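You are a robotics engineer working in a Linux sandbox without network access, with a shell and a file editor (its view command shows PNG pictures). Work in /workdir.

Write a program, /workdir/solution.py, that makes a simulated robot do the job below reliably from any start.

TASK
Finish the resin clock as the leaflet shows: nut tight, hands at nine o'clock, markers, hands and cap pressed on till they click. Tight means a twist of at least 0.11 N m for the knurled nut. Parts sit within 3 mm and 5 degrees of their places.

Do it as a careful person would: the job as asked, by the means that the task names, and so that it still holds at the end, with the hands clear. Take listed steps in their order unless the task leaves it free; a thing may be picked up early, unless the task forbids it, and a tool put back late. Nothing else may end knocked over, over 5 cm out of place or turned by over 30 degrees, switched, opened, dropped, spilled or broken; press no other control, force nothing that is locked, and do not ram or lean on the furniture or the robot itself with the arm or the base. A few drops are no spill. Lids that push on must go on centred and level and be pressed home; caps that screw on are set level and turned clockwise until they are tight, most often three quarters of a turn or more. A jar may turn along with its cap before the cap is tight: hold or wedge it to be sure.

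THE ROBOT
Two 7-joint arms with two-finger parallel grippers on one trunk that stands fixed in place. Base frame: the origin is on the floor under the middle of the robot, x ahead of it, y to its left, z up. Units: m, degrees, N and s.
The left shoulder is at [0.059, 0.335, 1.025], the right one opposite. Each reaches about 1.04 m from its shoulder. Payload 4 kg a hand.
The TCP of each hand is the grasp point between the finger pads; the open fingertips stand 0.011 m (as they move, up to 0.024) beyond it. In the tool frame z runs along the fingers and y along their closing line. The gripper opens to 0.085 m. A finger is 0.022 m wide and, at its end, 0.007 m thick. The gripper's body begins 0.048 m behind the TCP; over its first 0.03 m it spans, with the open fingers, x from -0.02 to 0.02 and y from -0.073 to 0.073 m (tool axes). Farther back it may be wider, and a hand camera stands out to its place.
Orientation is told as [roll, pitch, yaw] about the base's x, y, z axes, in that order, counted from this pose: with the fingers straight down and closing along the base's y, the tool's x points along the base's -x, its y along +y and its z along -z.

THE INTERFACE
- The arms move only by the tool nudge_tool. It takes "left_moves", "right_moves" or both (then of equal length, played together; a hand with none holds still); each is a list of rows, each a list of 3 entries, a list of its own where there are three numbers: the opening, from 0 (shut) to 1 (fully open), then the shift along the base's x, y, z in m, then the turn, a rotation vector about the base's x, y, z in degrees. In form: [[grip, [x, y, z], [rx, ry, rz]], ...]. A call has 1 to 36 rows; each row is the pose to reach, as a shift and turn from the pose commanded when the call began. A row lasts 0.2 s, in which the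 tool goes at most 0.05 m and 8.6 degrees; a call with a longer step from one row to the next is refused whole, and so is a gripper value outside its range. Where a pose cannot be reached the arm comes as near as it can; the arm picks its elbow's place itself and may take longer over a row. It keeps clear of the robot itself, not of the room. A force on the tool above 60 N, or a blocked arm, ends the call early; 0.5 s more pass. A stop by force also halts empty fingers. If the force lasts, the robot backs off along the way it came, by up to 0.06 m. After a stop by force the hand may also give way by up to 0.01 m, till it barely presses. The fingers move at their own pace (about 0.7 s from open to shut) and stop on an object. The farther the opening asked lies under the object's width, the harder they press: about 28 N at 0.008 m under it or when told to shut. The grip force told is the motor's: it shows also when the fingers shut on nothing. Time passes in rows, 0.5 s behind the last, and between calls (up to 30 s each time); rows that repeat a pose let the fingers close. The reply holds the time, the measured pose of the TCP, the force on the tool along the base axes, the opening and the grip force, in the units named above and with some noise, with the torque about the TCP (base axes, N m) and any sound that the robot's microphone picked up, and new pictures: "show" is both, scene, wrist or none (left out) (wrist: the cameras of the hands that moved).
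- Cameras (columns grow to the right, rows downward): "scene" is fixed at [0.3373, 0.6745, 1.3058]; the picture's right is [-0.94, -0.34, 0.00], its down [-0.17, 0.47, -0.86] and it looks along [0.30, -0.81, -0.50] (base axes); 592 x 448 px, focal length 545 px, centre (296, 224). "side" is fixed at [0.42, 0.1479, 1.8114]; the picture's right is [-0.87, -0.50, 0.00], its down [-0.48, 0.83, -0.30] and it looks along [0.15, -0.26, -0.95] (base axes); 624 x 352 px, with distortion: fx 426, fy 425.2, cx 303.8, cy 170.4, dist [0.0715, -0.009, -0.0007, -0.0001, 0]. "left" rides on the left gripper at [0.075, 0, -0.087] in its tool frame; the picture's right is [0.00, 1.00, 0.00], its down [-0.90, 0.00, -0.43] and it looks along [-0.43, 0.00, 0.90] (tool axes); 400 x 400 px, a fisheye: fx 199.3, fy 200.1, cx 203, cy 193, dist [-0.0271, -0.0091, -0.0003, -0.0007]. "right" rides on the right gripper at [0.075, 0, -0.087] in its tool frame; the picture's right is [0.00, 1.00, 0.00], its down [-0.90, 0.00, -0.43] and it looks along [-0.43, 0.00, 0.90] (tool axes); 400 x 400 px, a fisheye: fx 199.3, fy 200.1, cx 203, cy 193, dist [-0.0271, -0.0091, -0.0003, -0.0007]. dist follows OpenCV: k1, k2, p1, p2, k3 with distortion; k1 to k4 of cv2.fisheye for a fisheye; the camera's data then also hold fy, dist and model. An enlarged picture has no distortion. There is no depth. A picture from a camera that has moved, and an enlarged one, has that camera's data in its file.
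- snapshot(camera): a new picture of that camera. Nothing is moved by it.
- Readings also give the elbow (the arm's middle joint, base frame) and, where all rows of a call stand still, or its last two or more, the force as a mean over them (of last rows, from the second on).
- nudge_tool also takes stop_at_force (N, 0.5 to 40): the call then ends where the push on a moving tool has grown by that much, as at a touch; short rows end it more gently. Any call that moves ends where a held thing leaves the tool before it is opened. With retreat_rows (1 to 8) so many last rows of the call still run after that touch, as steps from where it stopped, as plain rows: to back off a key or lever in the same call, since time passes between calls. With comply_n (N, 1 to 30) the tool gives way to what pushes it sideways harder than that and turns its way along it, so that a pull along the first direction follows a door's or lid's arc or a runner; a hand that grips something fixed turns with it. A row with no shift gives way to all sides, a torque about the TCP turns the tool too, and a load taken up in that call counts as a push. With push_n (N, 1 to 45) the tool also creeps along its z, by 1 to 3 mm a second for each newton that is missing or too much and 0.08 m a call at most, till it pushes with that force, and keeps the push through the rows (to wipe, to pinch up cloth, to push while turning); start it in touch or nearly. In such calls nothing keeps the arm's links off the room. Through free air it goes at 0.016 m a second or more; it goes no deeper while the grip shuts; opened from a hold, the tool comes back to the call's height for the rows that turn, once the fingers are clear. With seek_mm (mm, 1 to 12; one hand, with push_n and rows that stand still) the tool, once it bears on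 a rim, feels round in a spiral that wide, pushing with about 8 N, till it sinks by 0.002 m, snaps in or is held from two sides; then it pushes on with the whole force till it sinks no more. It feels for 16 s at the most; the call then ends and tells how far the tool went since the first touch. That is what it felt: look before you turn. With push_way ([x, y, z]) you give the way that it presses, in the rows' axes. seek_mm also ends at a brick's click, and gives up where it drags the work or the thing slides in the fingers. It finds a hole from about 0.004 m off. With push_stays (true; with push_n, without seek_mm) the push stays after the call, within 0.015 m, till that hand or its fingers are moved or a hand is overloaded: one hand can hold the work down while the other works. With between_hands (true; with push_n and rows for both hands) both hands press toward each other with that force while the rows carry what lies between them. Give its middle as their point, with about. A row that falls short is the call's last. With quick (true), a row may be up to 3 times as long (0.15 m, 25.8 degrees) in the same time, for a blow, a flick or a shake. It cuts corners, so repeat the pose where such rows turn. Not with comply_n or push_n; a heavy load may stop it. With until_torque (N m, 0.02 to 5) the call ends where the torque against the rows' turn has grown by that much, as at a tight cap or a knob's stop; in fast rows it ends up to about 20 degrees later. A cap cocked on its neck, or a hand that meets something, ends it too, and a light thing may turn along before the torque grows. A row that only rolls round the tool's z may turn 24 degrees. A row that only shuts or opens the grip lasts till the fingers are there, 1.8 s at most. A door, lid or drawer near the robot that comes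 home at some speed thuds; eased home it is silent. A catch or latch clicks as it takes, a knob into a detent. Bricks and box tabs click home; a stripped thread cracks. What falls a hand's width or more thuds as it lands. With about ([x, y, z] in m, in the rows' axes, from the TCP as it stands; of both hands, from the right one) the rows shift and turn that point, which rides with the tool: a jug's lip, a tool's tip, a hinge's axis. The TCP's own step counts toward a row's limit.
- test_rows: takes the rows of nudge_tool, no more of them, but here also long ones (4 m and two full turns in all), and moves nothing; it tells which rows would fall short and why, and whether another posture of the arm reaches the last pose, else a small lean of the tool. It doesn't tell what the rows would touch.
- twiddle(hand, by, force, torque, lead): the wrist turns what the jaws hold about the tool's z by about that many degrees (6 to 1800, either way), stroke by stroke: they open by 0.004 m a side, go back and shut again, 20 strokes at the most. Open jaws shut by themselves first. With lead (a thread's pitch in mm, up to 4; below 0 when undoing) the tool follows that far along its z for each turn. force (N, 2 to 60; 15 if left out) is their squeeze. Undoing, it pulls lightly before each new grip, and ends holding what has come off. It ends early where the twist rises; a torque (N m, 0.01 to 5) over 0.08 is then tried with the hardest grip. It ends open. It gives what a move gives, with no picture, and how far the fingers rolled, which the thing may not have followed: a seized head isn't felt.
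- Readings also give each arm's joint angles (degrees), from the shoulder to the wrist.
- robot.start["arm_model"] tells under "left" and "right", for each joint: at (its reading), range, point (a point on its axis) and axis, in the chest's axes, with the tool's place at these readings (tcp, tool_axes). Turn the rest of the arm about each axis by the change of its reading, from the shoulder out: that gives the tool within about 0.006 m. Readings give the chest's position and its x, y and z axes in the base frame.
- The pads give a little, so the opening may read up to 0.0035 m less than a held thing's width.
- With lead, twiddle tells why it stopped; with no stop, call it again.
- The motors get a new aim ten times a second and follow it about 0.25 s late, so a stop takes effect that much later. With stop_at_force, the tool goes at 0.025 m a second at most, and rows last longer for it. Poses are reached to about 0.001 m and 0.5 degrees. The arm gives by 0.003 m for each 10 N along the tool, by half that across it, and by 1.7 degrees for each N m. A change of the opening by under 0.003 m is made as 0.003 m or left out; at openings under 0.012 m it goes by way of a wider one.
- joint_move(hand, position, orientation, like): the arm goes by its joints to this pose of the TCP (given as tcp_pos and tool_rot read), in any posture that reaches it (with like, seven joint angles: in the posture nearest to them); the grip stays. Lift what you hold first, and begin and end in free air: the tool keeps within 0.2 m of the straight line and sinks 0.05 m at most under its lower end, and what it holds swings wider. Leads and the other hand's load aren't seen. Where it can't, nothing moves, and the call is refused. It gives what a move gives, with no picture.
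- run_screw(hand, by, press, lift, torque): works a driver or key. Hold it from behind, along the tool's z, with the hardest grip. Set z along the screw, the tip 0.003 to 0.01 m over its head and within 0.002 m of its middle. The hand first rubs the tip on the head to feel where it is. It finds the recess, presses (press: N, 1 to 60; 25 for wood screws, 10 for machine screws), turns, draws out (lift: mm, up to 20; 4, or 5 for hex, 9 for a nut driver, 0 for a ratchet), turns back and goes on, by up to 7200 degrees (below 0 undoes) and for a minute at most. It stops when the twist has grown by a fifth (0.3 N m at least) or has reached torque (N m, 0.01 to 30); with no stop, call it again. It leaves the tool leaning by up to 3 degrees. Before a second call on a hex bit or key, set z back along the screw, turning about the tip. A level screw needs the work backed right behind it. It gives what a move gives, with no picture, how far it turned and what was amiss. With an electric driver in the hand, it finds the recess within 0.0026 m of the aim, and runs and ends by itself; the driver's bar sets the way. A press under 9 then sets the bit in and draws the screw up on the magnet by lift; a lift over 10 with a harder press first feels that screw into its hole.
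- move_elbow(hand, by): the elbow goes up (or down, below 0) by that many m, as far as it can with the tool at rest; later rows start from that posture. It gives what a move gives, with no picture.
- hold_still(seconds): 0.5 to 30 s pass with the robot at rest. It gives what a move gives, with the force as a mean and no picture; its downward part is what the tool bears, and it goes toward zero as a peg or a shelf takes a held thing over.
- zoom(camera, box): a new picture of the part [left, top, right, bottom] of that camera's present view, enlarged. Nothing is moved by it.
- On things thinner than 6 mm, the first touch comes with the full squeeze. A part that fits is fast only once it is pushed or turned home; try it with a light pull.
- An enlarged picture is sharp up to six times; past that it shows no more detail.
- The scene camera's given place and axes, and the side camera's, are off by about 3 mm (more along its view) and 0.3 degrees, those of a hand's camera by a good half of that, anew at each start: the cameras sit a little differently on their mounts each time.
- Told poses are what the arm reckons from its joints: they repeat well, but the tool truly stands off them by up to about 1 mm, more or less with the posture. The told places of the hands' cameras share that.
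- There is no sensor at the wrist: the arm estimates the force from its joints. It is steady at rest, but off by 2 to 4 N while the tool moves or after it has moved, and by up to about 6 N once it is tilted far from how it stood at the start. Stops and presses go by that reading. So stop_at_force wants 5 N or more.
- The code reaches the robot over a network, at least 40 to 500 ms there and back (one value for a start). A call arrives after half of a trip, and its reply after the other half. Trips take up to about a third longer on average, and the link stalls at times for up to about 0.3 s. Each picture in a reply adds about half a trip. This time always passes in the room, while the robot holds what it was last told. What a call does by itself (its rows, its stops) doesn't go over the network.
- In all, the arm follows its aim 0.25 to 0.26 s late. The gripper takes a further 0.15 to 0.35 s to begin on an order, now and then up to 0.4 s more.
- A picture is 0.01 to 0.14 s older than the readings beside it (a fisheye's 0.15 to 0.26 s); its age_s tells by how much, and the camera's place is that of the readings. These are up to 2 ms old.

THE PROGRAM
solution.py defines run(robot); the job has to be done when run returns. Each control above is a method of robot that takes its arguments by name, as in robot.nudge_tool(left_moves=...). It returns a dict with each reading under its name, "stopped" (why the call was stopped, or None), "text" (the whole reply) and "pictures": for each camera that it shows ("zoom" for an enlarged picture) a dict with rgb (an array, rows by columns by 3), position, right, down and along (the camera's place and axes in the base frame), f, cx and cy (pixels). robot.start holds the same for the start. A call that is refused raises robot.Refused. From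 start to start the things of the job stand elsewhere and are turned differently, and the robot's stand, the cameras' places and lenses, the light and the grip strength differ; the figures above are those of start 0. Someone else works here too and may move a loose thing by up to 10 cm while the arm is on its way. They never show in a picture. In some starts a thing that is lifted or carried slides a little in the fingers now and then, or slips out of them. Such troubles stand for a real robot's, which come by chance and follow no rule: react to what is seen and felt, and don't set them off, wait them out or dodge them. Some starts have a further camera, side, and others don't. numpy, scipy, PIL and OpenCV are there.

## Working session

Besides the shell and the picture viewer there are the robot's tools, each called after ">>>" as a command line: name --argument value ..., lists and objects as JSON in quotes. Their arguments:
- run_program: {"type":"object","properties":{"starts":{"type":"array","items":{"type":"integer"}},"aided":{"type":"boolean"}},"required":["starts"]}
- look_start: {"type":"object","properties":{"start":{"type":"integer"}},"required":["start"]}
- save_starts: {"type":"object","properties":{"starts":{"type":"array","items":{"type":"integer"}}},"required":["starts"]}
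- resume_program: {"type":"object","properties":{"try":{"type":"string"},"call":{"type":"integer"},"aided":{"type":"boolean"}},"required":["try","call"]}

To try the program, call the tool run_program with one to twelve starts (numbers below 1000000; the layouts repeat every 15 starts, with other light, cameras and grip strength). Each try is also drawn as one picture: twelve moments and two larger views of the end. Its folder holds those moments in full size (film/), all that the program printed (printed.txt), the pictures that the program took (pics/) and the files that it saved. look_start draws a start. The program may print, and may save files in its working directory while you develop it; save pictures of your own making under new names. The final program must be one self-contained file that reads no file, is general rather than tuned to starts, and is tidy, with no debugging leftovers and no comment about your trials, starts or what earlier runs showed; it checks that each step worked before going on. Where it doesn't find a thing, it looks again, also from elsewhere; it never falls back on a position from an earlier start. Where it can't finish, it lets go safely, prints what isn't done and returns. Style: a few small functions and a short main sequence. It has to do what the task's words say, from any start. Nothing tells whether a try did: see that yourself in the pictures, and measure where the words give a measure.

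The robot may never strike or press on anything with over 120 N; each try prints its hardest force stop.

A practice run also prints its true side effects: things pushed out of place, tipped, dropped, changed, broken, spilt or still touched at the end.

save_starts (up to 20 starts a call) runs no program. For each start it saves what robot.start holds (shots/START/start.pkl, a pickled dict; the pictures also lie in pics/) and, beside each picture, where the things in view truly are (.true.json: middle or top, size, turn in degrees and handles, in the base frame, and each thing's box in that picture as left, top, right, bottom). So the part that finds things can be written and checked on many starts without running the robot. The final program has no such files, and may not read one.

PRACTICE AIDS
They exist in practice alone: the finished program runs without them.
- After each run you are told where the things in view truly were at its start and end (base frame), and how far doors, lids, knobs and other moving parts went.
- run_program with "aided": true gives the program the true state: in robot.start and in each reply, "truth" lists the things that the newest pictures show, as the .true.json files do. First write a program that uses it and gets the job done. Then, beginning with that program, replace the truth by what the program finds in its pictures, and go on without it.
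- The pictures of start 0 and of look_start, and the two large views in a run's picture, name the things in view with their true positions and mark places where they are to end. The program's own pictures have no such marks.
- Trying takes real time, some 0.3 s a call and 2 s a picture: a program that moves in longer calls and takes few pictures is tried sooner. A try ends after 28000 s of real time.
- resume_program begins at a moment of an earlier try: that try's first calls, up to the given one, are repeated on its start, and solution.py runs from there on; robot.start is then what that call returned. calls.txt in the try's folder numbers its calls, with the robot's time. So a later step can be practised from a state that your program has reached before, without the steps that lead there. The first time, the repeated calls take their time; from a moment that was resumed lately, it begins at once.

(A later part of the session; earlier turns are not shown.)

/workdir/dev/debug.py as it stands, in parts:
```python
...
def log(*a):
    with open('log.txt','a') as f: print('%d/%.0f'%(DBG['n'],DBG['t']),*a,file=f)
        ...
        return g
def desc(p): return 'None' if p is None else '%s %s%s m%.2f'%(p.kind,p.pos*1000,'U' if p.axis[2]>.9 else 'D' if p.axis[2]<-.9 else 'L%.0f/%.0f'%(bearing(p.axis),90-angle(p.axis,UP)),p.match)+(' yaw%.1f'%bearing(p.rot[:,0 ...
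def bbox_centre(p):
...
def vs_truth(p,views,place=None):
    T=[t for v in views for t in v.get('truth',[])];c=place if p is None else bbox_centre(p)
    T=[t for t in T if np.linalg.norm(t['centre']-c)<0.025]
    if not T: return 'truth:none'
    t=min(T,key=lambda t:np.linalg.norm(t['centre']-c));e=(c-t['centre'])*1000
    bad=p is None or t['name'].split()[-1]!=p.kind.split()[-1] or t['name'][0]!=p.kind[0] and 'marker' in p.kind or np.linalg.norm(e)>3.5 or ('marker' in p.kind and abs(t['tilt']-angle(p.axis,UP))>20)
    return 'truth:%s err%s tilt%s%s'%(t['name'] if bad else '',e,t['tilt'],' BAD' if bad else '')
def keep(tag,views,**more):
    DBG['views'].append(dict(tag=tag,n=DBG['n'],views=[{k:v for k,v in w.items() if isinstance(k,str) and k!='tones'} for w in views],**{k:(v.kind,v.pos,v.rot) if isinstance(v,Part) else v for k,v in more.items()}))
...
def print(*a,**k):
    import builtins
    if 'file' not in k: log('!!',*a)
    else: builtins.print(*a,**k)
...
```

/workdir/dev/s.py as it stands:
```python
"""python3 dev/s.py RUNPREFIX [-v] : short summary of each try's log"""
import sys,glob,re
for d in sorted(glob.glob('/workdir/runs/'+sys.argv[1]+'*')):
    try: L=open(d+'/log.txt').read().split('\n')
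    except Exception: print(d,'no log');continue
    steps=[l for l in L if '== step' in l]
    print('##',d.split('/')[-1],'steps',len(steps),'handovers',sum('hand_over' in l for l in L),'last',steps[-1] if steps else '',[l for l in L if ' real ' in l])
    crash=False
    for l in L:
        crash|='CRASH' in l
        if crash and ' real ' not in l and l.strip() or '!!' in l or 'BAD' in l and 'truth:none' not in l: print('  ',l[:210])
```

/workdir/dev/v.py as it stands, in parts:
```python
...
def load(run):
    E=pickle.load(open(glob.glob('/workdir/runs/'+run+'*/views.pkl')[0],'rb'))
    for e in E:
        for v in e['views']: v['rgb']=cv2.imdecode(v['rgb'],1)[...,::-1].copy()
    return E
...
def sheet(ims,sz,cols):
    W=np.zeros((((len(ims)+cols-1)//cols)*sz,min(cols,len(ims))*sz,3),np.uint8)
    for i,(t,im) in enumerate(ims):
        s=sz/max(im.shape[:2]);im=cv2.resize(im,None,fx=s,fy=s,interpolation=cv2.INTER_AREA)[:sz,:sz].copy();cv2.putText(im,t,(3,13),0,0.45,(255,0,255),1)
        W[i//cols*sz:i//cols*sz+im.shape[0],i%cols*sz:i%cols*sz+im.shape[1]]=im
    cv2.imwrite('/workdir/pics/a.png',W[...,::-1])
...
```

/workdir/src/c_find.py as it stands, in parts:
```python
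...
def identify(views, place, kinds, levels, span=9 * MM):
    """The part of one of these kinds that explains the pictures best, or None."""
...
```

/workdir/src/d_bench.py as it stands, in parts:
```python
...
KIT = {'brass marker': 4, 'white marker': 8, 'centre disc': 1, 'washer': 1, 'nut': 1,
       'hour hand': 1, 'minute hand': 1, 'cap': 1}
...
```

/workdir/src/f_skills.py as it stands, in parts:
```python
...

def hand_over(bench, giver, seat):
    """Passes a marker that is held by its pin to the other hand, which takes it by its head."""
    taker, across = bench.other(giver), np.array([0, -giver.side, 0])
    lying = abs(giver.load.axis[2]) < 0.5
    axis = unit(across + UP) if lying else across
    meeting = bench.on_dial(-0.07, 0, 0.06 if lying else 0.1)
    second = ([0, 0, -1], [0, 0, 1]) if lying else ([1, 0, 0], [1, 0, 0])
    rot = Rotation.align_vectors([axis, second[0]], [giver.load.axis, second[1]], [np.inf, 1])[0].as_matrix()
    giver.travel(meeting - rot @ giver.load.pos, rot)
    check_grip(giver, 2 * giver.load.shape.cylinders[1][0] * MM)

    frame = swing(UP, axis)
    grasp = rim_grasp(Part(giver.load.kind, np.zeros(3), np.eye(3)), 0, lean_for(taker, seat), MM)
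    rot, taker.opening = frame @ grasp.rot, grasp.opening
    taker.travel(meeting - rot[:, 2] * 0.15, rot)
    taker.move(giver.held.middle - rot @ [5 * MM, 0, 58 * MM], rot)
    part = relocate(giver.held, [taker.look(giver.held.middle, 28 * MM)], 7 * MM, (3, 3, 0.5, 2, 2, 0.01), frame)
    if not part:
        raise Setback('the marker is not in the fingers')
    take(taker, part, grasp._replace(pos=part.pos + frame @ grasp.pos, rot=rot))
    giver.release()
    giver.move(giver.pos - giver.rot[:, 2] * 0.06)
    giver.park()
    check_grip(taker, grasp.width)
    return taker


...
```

```bash
cd /workdir; python3 dev/s.py 022
```

```text
## 022_start0 steps 15 handovers 7 last 644/1262 == step nut 1 ['711/1855 real 2786 s, cpu 54']
   683/1347   relocate nut [ 732.9 -129.3  786.8]U m0.69 shift [ 1.3  0.6 -0.1] turn 0.0 truth:knurled nut err[1.9 0.7 5.8] tilt180 BAD
   709/1850 !! Stopped: the nut is not tight. Not fitted: nut, hour hand, minute hand, cap.
## 022_start1 steps 2 handovers 0 last     log('== step',kind,bench.count(kind)+1);f(bench,kind,step) ['162/246 real 229 s, cpu 38']
   161/245 !! brass marker: the brass marker has moved; trying again
   162/246 CRASH Traceback (most recent call last):
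     File "solution.py", line 1373, in run
       try: (globals().get('experiment') or _run)(Spy(robot))
            ~~~~~~~~~~~~~~~~~~~~~~~~~~~~~~~~~~~~~^^^^^^^^^^^^
     File "solution.py", line 1266, in run
       persevere(bench, kind, step)
       ~~~~~~~~~^^^^^^^^^^^^^^^^^^^
     File "solution.py", line 1308, in <lambda>
       f=globals()[name];globals()[name]=lambda *a,**k:h(f,*a,**k)
                                                       ~^^^^^^^^^^
     File "solution.py", line 1355, in _
       log('== step',kind,bench.count(kind)+1);f(bench,kind,step)
                                               ~^^^^^^^^^^^^^^^^^
     File "solution.py", line 1253, in persevere
       look_around(bench)
       ~~~~~~~~~~~^^^^^^^
     File "solution.py", line 792, in look_around
       take_stock(bench, tile_views(bench, [tile[:2]], 0.14), 0.09, True)
       ~~~~~~~~~~^^^^^^^^^^^^^^^^^^^^^^^^^^^^^^^^^^^^^^^^^^^^^^^^^^^^^^^^
     File "solution.py", line 1308, in <lambda>
       f=globals()[name];globals()[name]=lambda *a,**k:h(f,*a,**k)
                                                       ~^^^^^^^^^^
     File "solution.py", line 1324, in _
       f(bench,gen(),least,dial_too);log('stock done; missing',bench.missing())
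       ~^^^^^^^^^^^^^^^^^^^^^^^^^^^^
     File "solution.py", line 773, in take_stock
       for view in views:
                   ^^^^^
     File "solution.py", line 1323, in gen
       for v in views: keep('tile',[v]);yield v
                ^^^^^
     File "solution.py", line 728, in tile_views
       arm = bench.use(bench.arms[y < 0])
                       ~~~~~~~~~~^^^^^^^
   TypeError: list indices must be integers or slices, not numpy.bool
## 022_start3 steps 2 handovers 0 last     log('== step',kind,bench.count(kind)+1);f(bench,kind,step) ['166/260 real 215 s, cpu 37']
   117/183 identify [535.9 234.9] white marker [535.8 238.2 746.2]U m0.58 truth:white marker err[-0.2  3.2 -1.1] tilt180 BAD
   165/258 !! brass marker: stopped in row 4 (right hand): the held thing left the tool; the commanded pose is now the measured one; trying again
   166/260 CRASH Traceback (most recent call last):
     File "solution.py", line 1373, in run
       try: (globals().get('experiment') or _run)(Spy(robot))
            ~~~~~~~~~~~~~~~~~~~~~~~~~~~~~~~~~~~~~^^^^^^^^^^^^
     File "solution.py", line 1266, in run
       persevere(bench, kind, step)
       ~~~~~~~~~^^^^^^^^^^^^^^^^^^^
     File "solution.py", line 1308, in <lambda>
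       f=globals()[name];globals()[name]=lambda *a,**k:h(f,*a,**k)
                                                       ~^^^^^^^^^^
     File "solution.py", line 1355, in _
       log('== step',kind,bench.count(kind)+1);f(bench,kind,step)
                                               ~^^^^^^^^^^^^^^^^^
     File "solution.py", line 1253, in persevere
       look_around(bench)
       ~~~~~~~~~~~^^^^^^^
     File "solution.py", line 792, in look_around
       take_stock(bench, tile_views(bench, [tile[:2]], 0.14), 0.09, True)
       ~~~~~~~~~~^^^^^^^^^^^^^^^^^^^^^^^^^^^^^^^^^^^^^^^^^^^^^^^^^^^^^^^^
     File "solution.py", line 1308, in <lambda>
       f=globals()[name];globals()[name]=lambda *a,**k:h(f,*a,**k)
                                                       ~^^^^^^^^^^
     File "solution.py", line 1324, in _
       f(bench,gen(),least,dial_too);log('stock done; missing',bench.missing())
       ~^^^^^^^^^^^^^^^^^^^^^^^^^^^^
     File "solution.py", line 773, in take_stock
       for view in views:
                   ^^^^^
     File "solution.py", line 1323, in gen
       for v in views: keep('tile',[v]);yield v
                ^^^^^
     File "solution.py", line 728, in tile_views
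       arm = bench.use(bench.arms[y < 0])
                       ~~~~~~~~~~^^^^^^^
   TypeError: list indices must be integers or slices, not numpy.bool
## 022_start6 steps 12 handovers 4 last     log('== step',kind,bench.count(kind)+1);f(bench,kind,step) ['513/789 real 812 s, cpu 52']
   512/788 !! white marker: the fingers met something on their way to the white marker; trying again
   513/789 CRASH Traceback (most recent call last):
     File "solution.py", line 1373, in run
       try: (globals().get('experiment') or _run)(Spy(robot))
            ~~~~~~~~~~~~~~~~~~~~~~~~~~~~~~~~~~~~~^^^^^^^^^^^^
     File "solution.py", line 1266, in run
       persevere(bench, kind, step)
       ~~~~~~~~~^^^^^^^^^^^^^^^^^^^
     File "solution.py", line 1308, in <lambda>
       f=globals()[name];globals()[name]=lambda *a,**k:h(f,*a,**k)
                                                       ~^^^^^^^^^^
     File "solution.py", line 1355, in _
       log('== step',kind,bench.count(kind)+1);f(bench,kind,step)
                                               ~^^^^^^^^^^^^^^^^^
     File "solution.py", line 1253, in persevere
       look_around(bench)
       ~~~~~~~~~~~^^^^^^^
     File "solution.py", line 792, in look_around
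       take_stock(bench, tile_views(bench, [tile[:2]], 0.14), 0.09, True)
       ~~~~~~~~~~^^^^^^^^^^^^^^^^^^^^^^^^^^^^^^^^^^^^^^^^^^^^^^^^^^^^^^^^
     File "solution.py", line 1308, in <lambda>
       f=globals()[name];globals()[name]=lambda *a,**k:h(f,*a,**k)
                                                       ~^^^^^^^^^^
     File "solution.py", line 1324, in _
       f(bench,gen(),least,dial_too);log('stock done; missing',bench.missing())
       ~^^^^^^^^^^^^^^^^^^^^^^^^^^^^
     File "solution.py", line 773, in take_stock
       for view in views:
                   ^^^^^
     File "solution.py", line 1323, in gen
       for v in views: keep('tile',[v]);yield v
                ^^^^^
     File "solution.py", line 728, in tile_views
       arm = bench.use(bench.arms[y < 0])
                       ~~~~~~~~~~^^^^^^^
   TypeError: list indices must be integers or slices, not numpy.bool
## 022_start7 steps 18 handovers 9 last 781/1483 == step cap 1 ['814/1532 real 1762 s, cpu 54']
   97/148 identify [780.4  98.0] washer [784.7  96.6 752.5]U m0.48 truth:brass washer err[-0.3 -3.4 -7.5] tilt0 BAD
   664/1103   relocate washer [785.5 100.3 752.6]U m0.46 shift [0.8 3.7 0.1] turn 0.0 truth:brass washer err[ 0.5  0.3 -7.4] tilt0 BAD
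   672/1114   relocate washer [ 727.4 -143.3  818.8]U m0.50 shift [-1.1  0.9  0.3] turn 1.0 truth:brass washer err[-0.5  1.6 -7.2] tilt1 BAD
   812/1527 !! The clock is finished.
## 022_start9 steps 9 handovers 1 last     log('== step',kind,bench.count(kind)+1);f(bench,kind,step) ['367/562 real 572 s, cpu 43']
   109/161 identify [788.4 290.3] washer [784.3 294.3 759.6]U m0.33 truth:knurled nut err[0.2 1.2 4.6] tilt0 BAD
   366/560 !! white marker: stopped in row 5 (left hand): the held thing left the tool; the commanded pose is now the measured one; trying again
   367/562 CRASH Traceback (most recent call last):
     File "solution.py", line 1373, in run
       try: (globals().get('experiment') or _run)(Spy(robot))
            ~~~~~~~~~~~~~~~~~~~~~~~~~~~~~~~~~~~~~^^^^^^^^^^^^
     File "solution.py", line 1266, in run
       persevere(bench, kind, step)
       ~~~~~~~~~^^^^^^^^^^^^^^^^^^^
     File "solution.py", line 1308, in <lambda>
       f=globals()[name];globals()[name]=lambda *a,**k:h(f,*a,**k)
                                                       ~^^^^^^^^^^
     File "solution.py", line 1355, in _
       log('== step',kind,bench.count(kind)+1);f(bench,kind,step)
                                               ~^^^^^^^^^^^^^^^^^
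     File "solution.py", line 1253, in persevere
       look_around(bench)
       ~~~~~~~~~~~^^^^^^^
     File "solution.py", line 792, in look_around
       take_stock(bench, tile_views(bench, [tile[:2]], 0.14), 0.09, True)
       ~~~~~~~~~~^^^^^^^^^^^^^^^^^^^^^^^^^^^^^^^^^^^^^^^^^^^^^^^^^^^^^^^^
     File "solution.py", line 1308, in <lambda>
       f=globals()[name];globals()[name]=lambda *a,**k:h(f,*a,**k)
                                                       ~^^^^^^^^^^
     File "solution.py", line 1324, in _
       f(bench,gen(),least,dial_too);log('stock done; missing',bench.missing())
       ~^^^^^^^^^^^^^^^^^^^^^^^^^^^^
     File "solution.py", line 773, in take_stock
       for view in views:
                   ^^^^^
     File "solution.py", line 1323, in gen
       for v in views: keep('tile',[v]);yield v
                ^^^^^
     File "solution.py", line 728, in tile_views
       arm = bench.use(bench.arms[y < 0])
                       ~~~~~~~~~~^^^^^^^
   TypeError: list indices must be integers or slices, not numpy.bool
```

View /workdir/runs/022_start7/film.png

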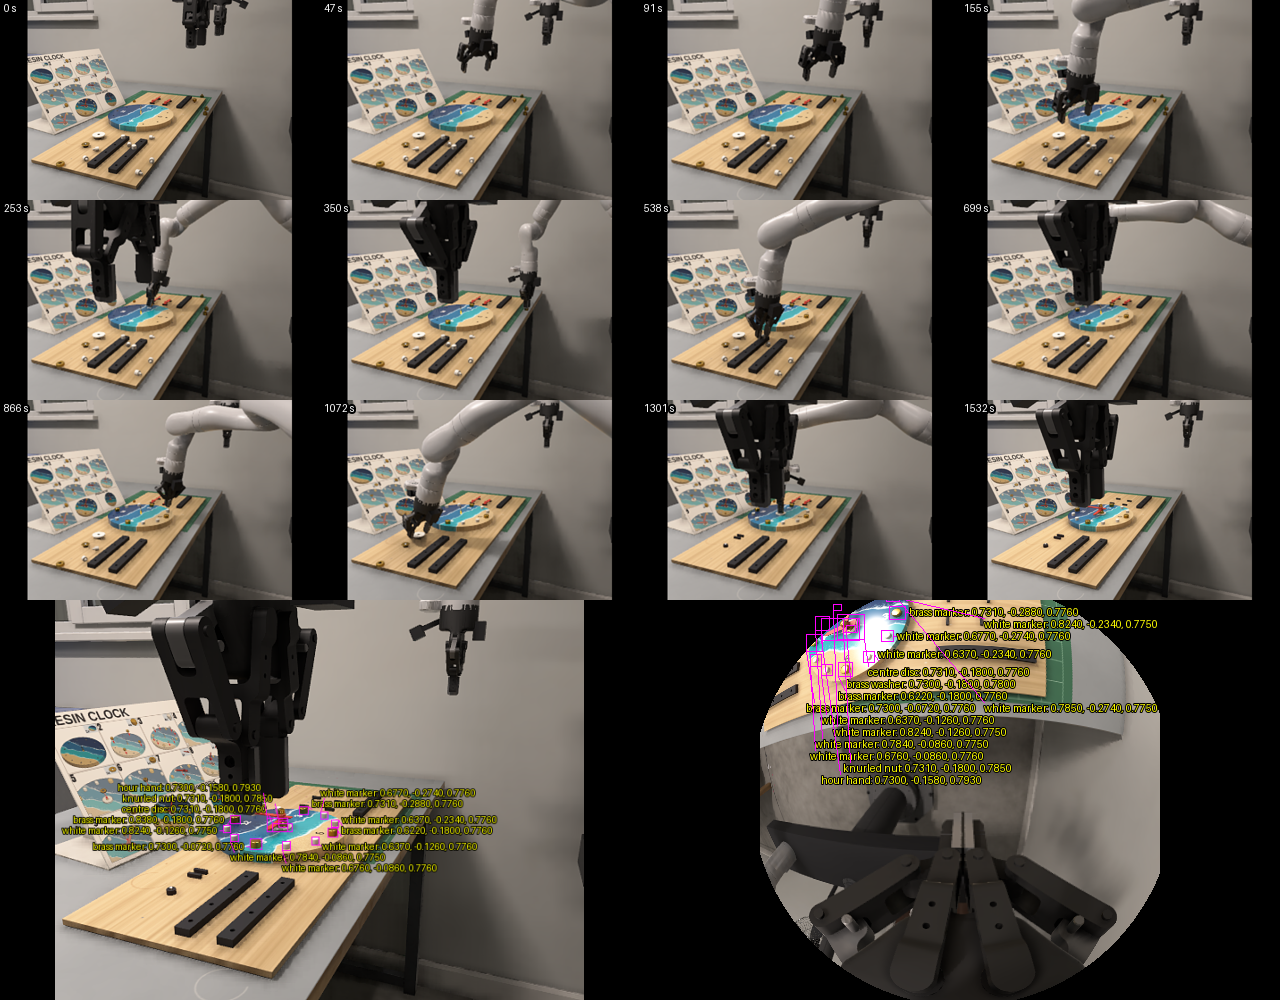

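```bash
cd /workdir && cat > dev/s.py <<'EOF'
"""python3 dev/s.py RUNPREFIX : short summary of each try's log"""
import sys,glob,re
for d in sorted(glob.glob('/workdir/runs/'+sys.argv[1]+'*')):
    try: T=open(d+'/log.txt').read()
    except Exception: print(d,'no log');continue
    L=[l for l in T.split('\n') if re.match(r'\d+/\d+ ',l)]
    steps=[l for l in L if '== step' in l]
    print('##',d.split('/')[-1],'steps',len(steps),'handovers',sum('hand_over' in l for l in L),'last',steps[-1] if steps else '',[l for l in L if ' real ' in l])
    for l in L:
        if '!!' in l or 'BAD' in l and 'truth:none' not in l or 'force' in l and '60' in l and '~' in l: print('  ',l[:190])
    if 'CRASH' in T: print('\n'.join(x for x in T[T.index('CRASH'):].split('\n') if x.strip() and '^^' not in x)[-420:])
EOF
sed -n '/== step centre/,$p' runs/022_start0/log.txt | cut -c1-260
```

```text
597/1172 == step centre disc 1
598/1173 pick left centre disc [784.5  80.5 759.9]U m0.54 twist 0 lean 21 open 52 
602/1183   relocate centre disc [785.2  80.4 760.1]U m0.88 shift [ 0.7 -0.1  0.1] turn 0.0 truth: err[0.2 0.4 0.6] tilt0
605/1190   take left off [-0.2 -0.1  0.5] w39.9 F [-0.5  0.0 -0.5]
609/1196   seat [ 730.7 -129.6  774.0] shift [ 1.2  0.1 -0.0] m0.80
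610/1196   relocate centre disc [725.7 -95.0 817.7]U m0.70 shift [ 0.7 -0.3 -0.2] turn 1.0 truth: err[ 0.7 -0.0 -0.8] tilt0
614/1207   mate tries 1 at [0.7 0.2 4.2] lean 21
621/1220   press 8 excess 0.4 
621/1220 == step washer 1
622/1221 pick left washer [784.9 150.2 759.9]U m0.47 twist 0 lean 21 open 35 
625/1226   relocate washer [784.9 150.2 759.7]U m0.77 shift [ 0.1 -0.0 -0.2] turn 0.0 truth: err[-0.1  0.2 -0.3] tilt0
628/1233   take left off [ 0.3 -0.5  0.5] w24.1 F [ 0.8  1.0 -0.4]
632/1239   seat [ 731.2 -129.5  774.1] shift [1.7 0.1 0.1] m0.70
633/1239   relocate washer [724.0 -94.5 817.8]U m0.64 shift [-0.2  0.2 -0.4] turn 3.6 truth: err[-0.1  0.5 -0.2] tilt1
637/1250   mate tries 1 at [-0.2 -0.3  8.6] lean 18
644/1262   press 8 excess 0.2 
644/1262 == step nut 1
645/1264 pick left nut [768.5 276.0 749.9]L84/1 m0.64 twist -93 lean 10 open 28 rough
648/1269   relocate nut [768.9 276.4 749.9]L88/1 m0.84 shift [0.4 0.3 0.0] turn 4.1 truth: err[ 0.0  0.4 -0.1] tilt90
651/1276   take left off [-0.4  0.0 -0.1] w20.6 F [-0.7  0.9  0.9]
652/1278 put_down left tip 45
662/1305 identify [769.4 230.4] nut [767.7 223.6 751.9]U m0.61 truth: err[-0.3  0.6 -0.1] tilt180
662/1305 pick left nut [767.7 223.6 751.9]U m0.61 twist 0 lean 21 open 30 
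665/1310   relocate nut [767.5 223.6 752.0]U m0.67 shift [-0.3  0.0  0.1] turn 0.0 truth: err[-0.5  0.6 -0.0] tilt180
668/1317   take left off [ 0.5 -0.5 -1.0] w20.3 F [-0.2  1.0 -0.8]
672/1323   seat [ 731.0 -129.7  774.0] shift [ 1.6 -0.0 -0.0] m0.66
673/1323   relocate nut [725.8 -94.0 818.5]U m0.75 shift [ 0.6 -0.3  0.1] turn 0.4 truth: err[-0.2 -0.0 -0.5] tilt179
677/1333   mate tries 1 at [ 0.6 -0.2  6.7] lean 22
683/1347   relocate nut [ 732.9 -129.3  786.8]U m0.69 shift [ 1.3  0.6 -0.1] turn 0.0 truth:knurled nut err[1.9 0.7 5.8] tilt180 BAD
685/1412     ~ twiddle fingers rolled: 890.0 | strokes: 6
688/1488     ~ twiddle fingers rolled: 880.0 | strokes: 6
690/1557     ~ twiddle fingers rolled: 596.0 | strokes: 6 | stopped: it turns too hard, or the strokes slip, at about 0.12 N m
692/1629     ~ twiddle fingers rolled: 880.0 | strokes: 6
694/1652     ~ twiddle fingers rolled: 60.0 | strokes: 3 | stopped: it turns too hard, or the strokes slip, at about 0.12 N m
696/1718     ~ twiddle fingers rolled: 880.0 | strokes: 6
698/1766     ~ twiddle fingers rolled: 390.0 | strokes: 5 | stopped: it turns too hard, or the strokes slip, at about 0.11 N m
700/1831     ~ twiddle fingers rolled: 880.0 | strokes: 6
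709/1850   press 8 excess -8.0 clicked
709/1850 !! Stopped: the nut is not tight. Not fitted: nut, hour hand, minute hand, cap.
711/1855 real 2786 s, cpu 54
```

```bash
cd /workdir && sed -n '/== step centre/,$p' runs/022_start7/log.txt | cut -c1-230; echo; sed -n '/== step white marker 4/,/CRASH/p' runs/022_start9/log.txt | cut -c1-230;  echo; sed -n '/== step white marker 7/,/CRASH/p' runs/022_start6/log.txt | cut -c1-230; grep -n "60 N\|force" runs/022_start6/log.txt | cut -c1-250
```

```text
636/1057 == step centre disc 1
637/1059 pick left centre disc [785.0  31.0 759.7]U m0.55 twist 0 lean 27 open 52 
641/1068   relocate centre disc [785.5  30.5 760.0]U m0.89 shift [ 0.5 -0.5  0.3] turn 0.0 truth: err[0.5 0.5 0.5] tilt0
644/1074   take left off [-1.1 -0.3  0.5] w40.9 F [-1.1  0.9 -0.7]
648/1078   seat [ 730.4 -179.4  773.9] shift [-0.2  0.5 -0.0] m0.81
649/1078   relocate centre disc [ 727.7 -143.8  818.3]U m0.65 shift [-0.1  0.2 -0.3] turn 0.4 truth: err[ 0.7  0.2 -0.2] tilt0
653/1087   mate tries 1 at [1.0 0.1 4.4] lean 28
660/1098   press 8 excess 0.4 
660/1098 == step washer 1
661/1099 pick left washer [784.7  96.6 752.5]U m0.48 twist 0 lean 27 open 35 
664/1103   relocate washer [785.5 100.3 752.6]U m0.46 shift [0.8 3.7 0.1] turn 0.0 truth:brass washer err[ 0.5  0.3 -7.4] tilt0 BAD
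667/1109   take left off [0.5 0.4 0.1] w23.6 F [-1.3  0.1  1.6]
671/1114   seat [ 731.3 -179.1  774.0] shift [0.7 0.7 0.1] m0.72
672/1114   relocate washer [ 727.4 -143.3  818.8]U m0.50 shift [-1.1  0.9  0.3] turn 1.0 truth:brass washer err[-0.5  1.6 -7.2] tilt1 BAD
676/1122   mate tries 1 at [0.2 0.0 9.1] lean 27
683/1132   press 8 excess -0.1 
683/1132 == step nut 1
684/1133 pick left nut [780.1 214.6 751.7]U m0.61 twist 0 lean 27 open 30 
687/1138   relocate nut [780.5 214.4 751.8]U m0.75 shift [ 0.4 -0.2  0.1] turn 0.0 truth: err[ 0.5  0.4 -0.2] tilt0
690/1143   take left off [ 0.3  0.2 -0.2] w20.7 F [-1.6  1.5  1.8]
694/1149   seat [ 730.4 -179.2  773.9] shift [-0.2  0.6 -0.0] m0.61
695/1149   relocate nut [ 727.2 -144.5  818.8]U m0.85 shift [-0.5  0.5  0.1] turn 2.4 truth: err[ 0.3  0.4 -0.2] tilt1
699/1157   mate tries 1 at [ 0.5 -0.2 12.8] lean 29
704/1168   relocate nut [ 730.4 -181.1  787.1]U m0.57 shift [-0.4 -1.7  0.2] turn 0.0 truth: err[ 0.4 -1.1  0.1] tilt0
706/1232     ~ twiddle fingers rolled: 890.0 | strokes: 6
709/1301     ~ twiddle fingers rolled: 890.0 | strokes: 6
712/1348     ~ twiddle fingers rolled: 389.0 | strokes: 5 | stopped: the twist at the wrist rose to the torque asked for
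714/1361     ~ twiddle fingers rolled: 11.0 | strokes: 2 | stopped: the twist at the wrist rose to the torque asked for
716/1375     ~ twiddle fingers rolled: 2.0 | strokes: 2 | stopped: the twist at the wrist rose to the torque asked for
722/1384   press 8 excess 0.2 clicked
722/1384 == step hour hand 1
723/1385 pick right hour hand [ 705.2 -402.5  760.4]U m0.64 yaw-90.5 twist -85 lean 24 open 28 
726/1391   relocate hour hand [ 705.8 -403.6  760.5]U m0.70 yaw-90.2 shift [ 0.6 -1.2  0.1] turn 0.0 truth: err[ 0.7 -2.1  1.4] tilt0
729/1397   take right off [0.3 0.4 0.0] w18.1 F [-0.1  0.4  0.3]
734/1408   seat [ 731.6 -181.7  773.9] shift [ 0.9 -1.9 -0.0] m0.65
735/1408   relocate hour hand [ 704.0 -204.3  818.6]U m0.65 yaw89.8 shift [-0.1 -0.5  0.2] turn 0.4 truth: err[ 1.1 -0.7  1.0] tilt1
747/1427   mate tries 3 at [-0.4  1.0 23.0] lean 24
748/1429     ~ nudge_tool heard: snap
757/1444   press 30 excess 0.6 clicked
757/1444 == step minute hand 1
758/1446 pick right minute hand [ 770.3 -402.9  760.4]U m0.70 yaw-90.3 twist -85 lean 15 open 28 
761/1452   relocate minute hand [ 770.5 -402.3  760.4]U m0.78 yaw-90.2 shift [ 0.3  0.6 -0.0] turn 0.0 truth:none
764/1457   take right off [-0.0 -0.5 -0.3] w18.1 F [ 0.7  0.2 -0.4]
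768/1464   seat [ 730.8 -181.1  773.9] shift [ 0.2 -1.3 -0.0] m0.79
769/1464   relocate minute hand [ 709.0 -153.6  818.9]U m0.48 yaw-0.6 shift [ 0.8  0.1 -0.1] turn 0.1 truth:none
773/1471   mate tries 1 at [ 0.5  0.4 24.6] lean 16
780/1482     ~ nudge_tool heard: snap
781/1483   press 30 excess 0.6 clicked
781/1483 == step cap 1
782/1484 pick right cap [ 863.0 -380.4  752.3]U m0.79 twist 0 lean 18 open 24 
785/1488   relocate cap [ 862.7 -380.4  752.3]U m0.81 shift [-0.3  0.0 -0.0] turn 0.0 truth:none
788/1494   take right off [ 0.3  0.0 -0.1] w14.1 F [ 2.5 -0.2 -1.1]
795/1505   gauge [-0.0 -0.0 -0.6]
799/1509   seat [ 731.0 -181.1  773.9] shift [ 0.3 -1.3 -0.0] m0.73
800/1509   relocate cap [ 701.7 -160.1  818.4]U m0.73 shift [ 0.3 -0.0  0.0] turn 1.3 truth:none
804/1515     ~ nudge_tool heard: snap
804/1515   mate tries 1 at [-0.4  0.1 30.5] lean 17
812/1527   press 30 excess -0.1 clicked
812/1527 !! The clock is finished.
814/1532 real 1762 s, cpu 54

357/544 == step white marker 4
358/545 pick left white marker [519.9  78.6 745.3]L38/-0 m0.62 twist 69 lean 0 open 16 
362/554   relocate white marker [518.8  78.7 745.4]L36/-0 m0.88 shift [-1.1  0.1  0.1] turn 1.8 truth: err[-0.9 -0.3 -1.6] tilt92
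365/559   take left off [ 0.2  0.3 -0.2] w5.7 F [-0.6 -1.2 -0.4]
366/560     ~ nudge_tool heard: thud | stopped in row 5 (left hand): the held thing left the tool; the commanded pose is now the measured one
366/560 !! white marker: stopped in row 5 (left hand): the held thing left the tool; the commanded pose is now the measured one; trying again
367/562 take_stock 0.09 missing ['white marker', 'nut']
367/562 CRASH Traceback (most recent call last):

504/770 == step white marker 7
505/772 pick left white marker [655.1  38.4 758.7]L19/-1 m0.65 twist 75 lean 0 open 22 rough
509/783   relocate white marker [654.6  38.4 758.8]L19/-1 m0.87 shift [-0.5 -0.0  0.1] turn 0.5 truth: err[ 0.1 -1.1 -0.2] tilt92
512/788   take left off [  0.5   0.1 -32.2] w22.1 F [-1.6 -0.1 -0.4]
512/788 !! white marker: the fingers met something on their way to the white marker; trying again
513/789 take_stock 0.09 missing ['white marker']
513/789 CRASH Traceback (most recent call last):
52:237/338     ~ nudge_tool heard: snap | stopped in row 4 (right hand): the force on the tool passed its limit at 60 N (the readings are from after the stop); the commanded pose is now the measured one
```

```bash
cd /workdir && cat > /tmp/a.py <<'EOF'
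import sys;sys.argv=['x']
exec(open('/workdir/dev/v.py').read().split("if __name__")[0])
ims=[]
E=load('022_start0')
for e in E:
    if e.get('part') and e['part'][0]=='nut': ims+=[('s0 %d'%e['n'],v['rgb']) for v in e['views']]
E=load('022_start7')
for e in E:
    if e.get('part') and e['part'][0]=='nut': ims+=[('s7 %d'%e['n'],v['rgb']) for v in e['views']]
sheet(ims,330,5)
EOF
python3 /tmp/a.py
```

```text
(no output)
```

View /workdir/pics/a.png

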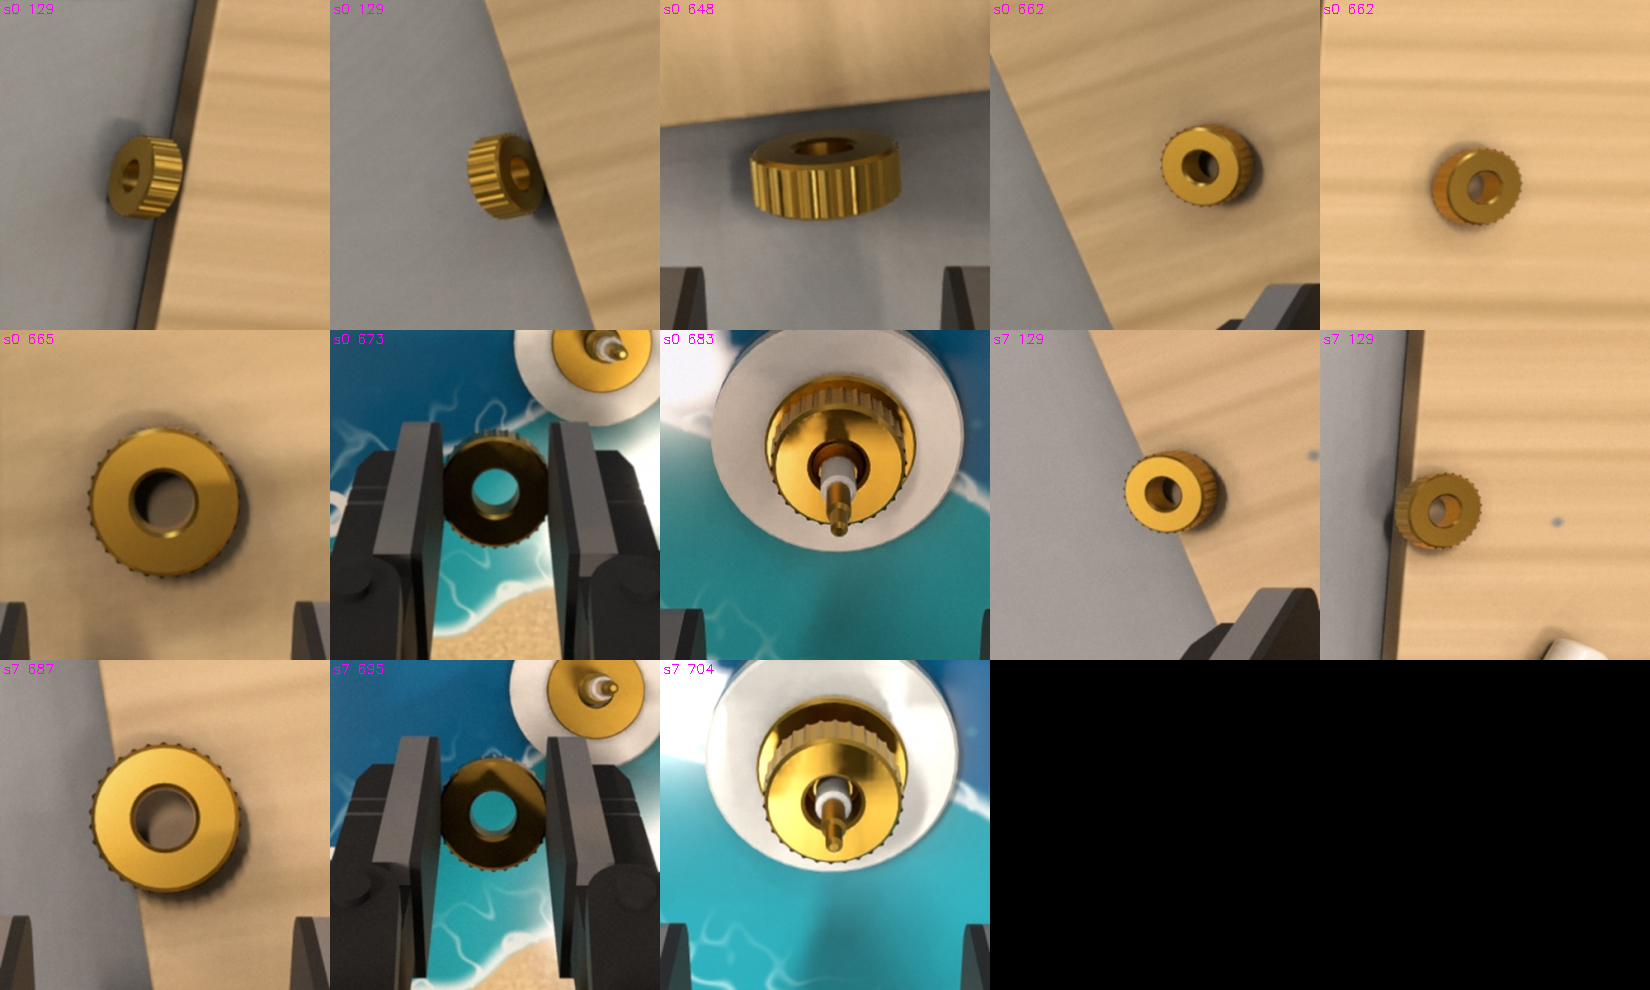

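```bash
cd /workdir && for s in 0 6 7 9; do echo "start $s"; sed -n '/== step brass marker 1/,/== step centre/p' runs/022_start$s/log.txt | grep -E "mate|press|gauge|snap|hand_over" | sed -E 's/^[0-9]+\/[0-9]+ +//; s/~ nudge_tool heard: snap.*/SNAP/; s/hand_over.*/HO/; s/gauge \[.* (-?[0-9.]+)\]/g\1/; s/mate tries /m/; s/ at / /; s/excess //; s/clicked/c\n/' | tr '\n' '|' | sed 's/||/\n/g' ; echo; done; python3 dev/v.py 400 3 022_start6 509 022_start9 362 109
```

```text
start 0
g0.7|m1 [-0.5 -0.6  5.9] lean 33|SNAP|press 30 0.1 c
g0.5|m1 [ 0.1 -0.3  5.8] lean 18|SNAP|press 30 0.1 c
g0.8|m1 [-0.4  0.0  5.6] lean 18|SNAP|press 30 0.3 c
HO|g0.6|m1 [0.1 0.0 5.8] lean 18|SNAP|press 30 0.8 c
g-0.6|m1 [-0.3  0.0  5.3] lean 17|SNAP|press 30 -0.2 c
g-0.2|m1 [-0.1  0.0  5.5] lean 16|SNAP|press 30 -0.1 c
HO|g-0.0|m1 [ 0.4 -0.6  5.3] lean 13|SNAP|press 30 -0.6 c
HO|g-1.0|m1 [0.4 0.0 5.9] lean 13|SNAP|press 30 -0.6 c
HO|g-0.5|m1 [-0.1 -0.2  5.3] lean 15|SNAP|press 30 -0.7 c
HO|g-0.5|m1 [ 0.4 -0.3  5.5] lean 18|SNAP|press 30 -0.7 c
HO|g0.6|m1 [ 0.3 -0.3  5.3] lean 16|SNAP|press 30 -0.9 c
HO|g0.2|m1 [ 0.6 -0.8  5.6] lean 14|SNAP|press 30 -0.5 c

start 6
g-0.1|m1 [ 0.2 -0.1  6.0] lean 15|SNAP|press 30 0.2 c
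g-0.3|m1 [-0.4 -0.8  6.0] lean 18|SNAP|press 30 0.3 c
g-0.2|m1 [-0.2  0.3  5.3] lean 17|SNAP|press 30 0.5 c
g-0.4|m1 [-0.1 -0.3  5.4] lean 16|SNAP|press 30 0.4 c
g-0.4|m1 [ 0.3 -0.0  5.3] lean 15|SNAP|press 30 0.1 c
g-0.8|m1 [0.2 0.4 5.4] lean 16|SNAP|press 30 -0.2 c
HO|g-0.8|m1 [ 0.2 -0.8  5.2] lean 14|SNAP|press 30 -0.5 c
HO|g0.1|m1 [0.2 0.0 5.6] lean 22|SNAP|press 30 -0.2 c
HO|g-0.7|m1 [ 0.1 -0.6  5.6] lean 14|SNAP|press 30 -0.2 c
HO|g0.0|m1 [ 0.2 -0.3  5.3] lean 16|SNAP|press 30 -0.4 c

start 7
g0.5|m1 [ 0.0 -0.1  5.5] lean 16|SNAP|press 30 0.4 c
HO|g0.8|m1 [-0.2 -0.1  5.9] lean 17|SNAP|press 30 1.0 c
HO|g1.0|m1 [-0.9 -0.2  6.1] lean 18|SNAP|press 30 0.7 c
HO|g1.3|m1 [-0.5 -0.2  6.2] lean 43|SNAP|press 30 0.4 c
g0.2|m1 [-0.3 -0.1  5.8] lean 17|SNAP|press 30 -0.1 c
g-0.1|m1 [-0.3  0.2  5.4] lean 16|SNAP|press 30 -0.3 c
HO|g0.5|m1 [ 0.1 -0.4  3.8] lean 13|SNAP|press 30 -0.6 c
HO|g0.9|m1 [ 0.1 -0.7  5.4] lean 13|SNAP|press 30 -0.4 c
HO|g0.5|m1 [0.1 0.0 5.5] lean 23|SNAP|press 30 -0.4 c
HO|g0.3|m1 [0.2 0.3 5.5] lean 18|SNAP|press 30 -0.1 c
HO|g1.0|m1 [-0.0 -0.7  5.1] lean 15|SNAP|press 30 -0.5 c
HO|g1.1|m1 [ 0.6 -0.4  5.5] lean 15|SNAP|press 30 -0.2 c

start 9
g-0.7|m1 [-0.2  0.4  5.8] lean 16|SNAP|press 30 0.8 c
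g0.6|m1 [-0.5  0.7  6.0] lean 21|SNAP|press 30 0.6 c
g0.2|m1 [-0.1 -0.1  5.9] lean 16|SNAP|press 30 0.6 c
g0.2|m1 [-0.2 -0.4  6.1] lean 17|SNAP|press 30 0.8 c
g-0.7|m1 [ 0.1 -0.2  5.8] lean 14|SNAP|press 30 -0.2 c
g0.5|m1 [-0.0 -0.1  5.6] lean 16|SNAP|press 30 -0.1 c
HO|g-1.2|m1 [ 0.1 -1.1  5.4] lean 13|SNAP|press 30 -0.1 c
```

View /workdir/pics/a.png

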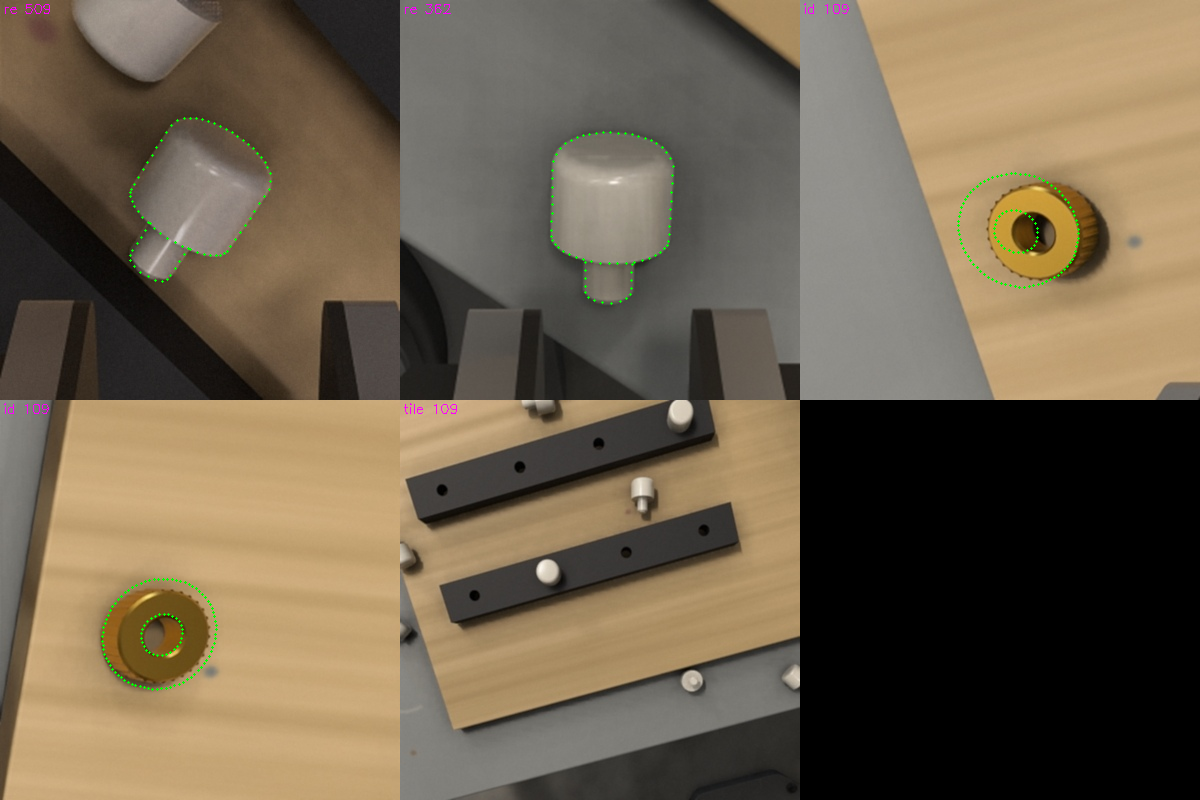

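```bash
cd /workdir && python3 dev/v.py 330 4 022_start7 97 664 022_start3 117; cat > dev/idt.py <<'EOF'
"""offline identification test on kept views: python3 dev/idt.py RUN..."""
import sys,time;A=sys.argv[1:];sys.argv=['x']
exec(open('/workdir/dev/v.py').read().split("if __name__")[0])
D=open('/workdir/dev/debug.py').read();exec(D[D.index('def desc'):D.index('def keep')])
np.set_printoptions(suppress=True,linewidth=200,precision=1,floatmode='fixed')
import multiprocessing as mp
def one(run):
    out=[]
    for e in load(run):
        if e['tag']!='id': continue
        kinds=e['kinds'] if 'hour hand' in e['kinds'] or 'minute hand' in e['kinds'] else [k for k in KIT if 'hand' not in k]
        t=time.time();p=identify(e['views'],e['place'],kinds,e['levels']);s=vs_truth(p,e['views'],e['place'])
        out.append((run,e['n'],desc(p),s,p.match if p else 0,p.kind if p else '',time.time()-t))
    return out
runs=[d.split('/')[-1] for a in A for d in sorted(glob.glob('/workdir/runs/'+a+'*'))]
with mp.Pool(2) as P: R=sum(P.map(one,runs,1),[])
for r in R:
    if 'BAD' in r[3] or 0<r[4]<0.45: print(*r[:4])
for k in KIT: print(k,np.round(np.percentile([r[4] for r in R if r[5]==k and 'BAD' not in r[3]] or [0],[0,10,50])*100))
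print(len(R),'time',np.mean([r[6] for r in R]))
EOF
OMP_NUM_THREADS=1 python3 dev/idt.py 022
```

```text
022_start0 101 washer [785.8 145.6 752.5]U m0.51 truth:brass washer err[ 0.8 -4.4 -7.5] tilt0 BAD
022_start3 117 white marker [535.7 238.2 746.2]U m0.57 truth:white marker err[-0.2  3.2 -1.1] tilt180 BAD
022_start7 97 washer [784.6  96.6 752.5]U m0.47 truth:brass washer err[-0.4 -3.3 -7.5] tilt0 BAD
brass marker [53.0 58.0 70.0]
white marker [47.0 53.0 59.0]
centre disc [54.0 55.0 58.0]
washer [54.0 55.0 60.0]
nut [61.0 61.0 63.0]
hour hand [62.0 63.0 67.0]
minute hand [63.0 67.0 72.0]
cap [63.0 68.0 78.0]
116 time 2.174501569106661
```

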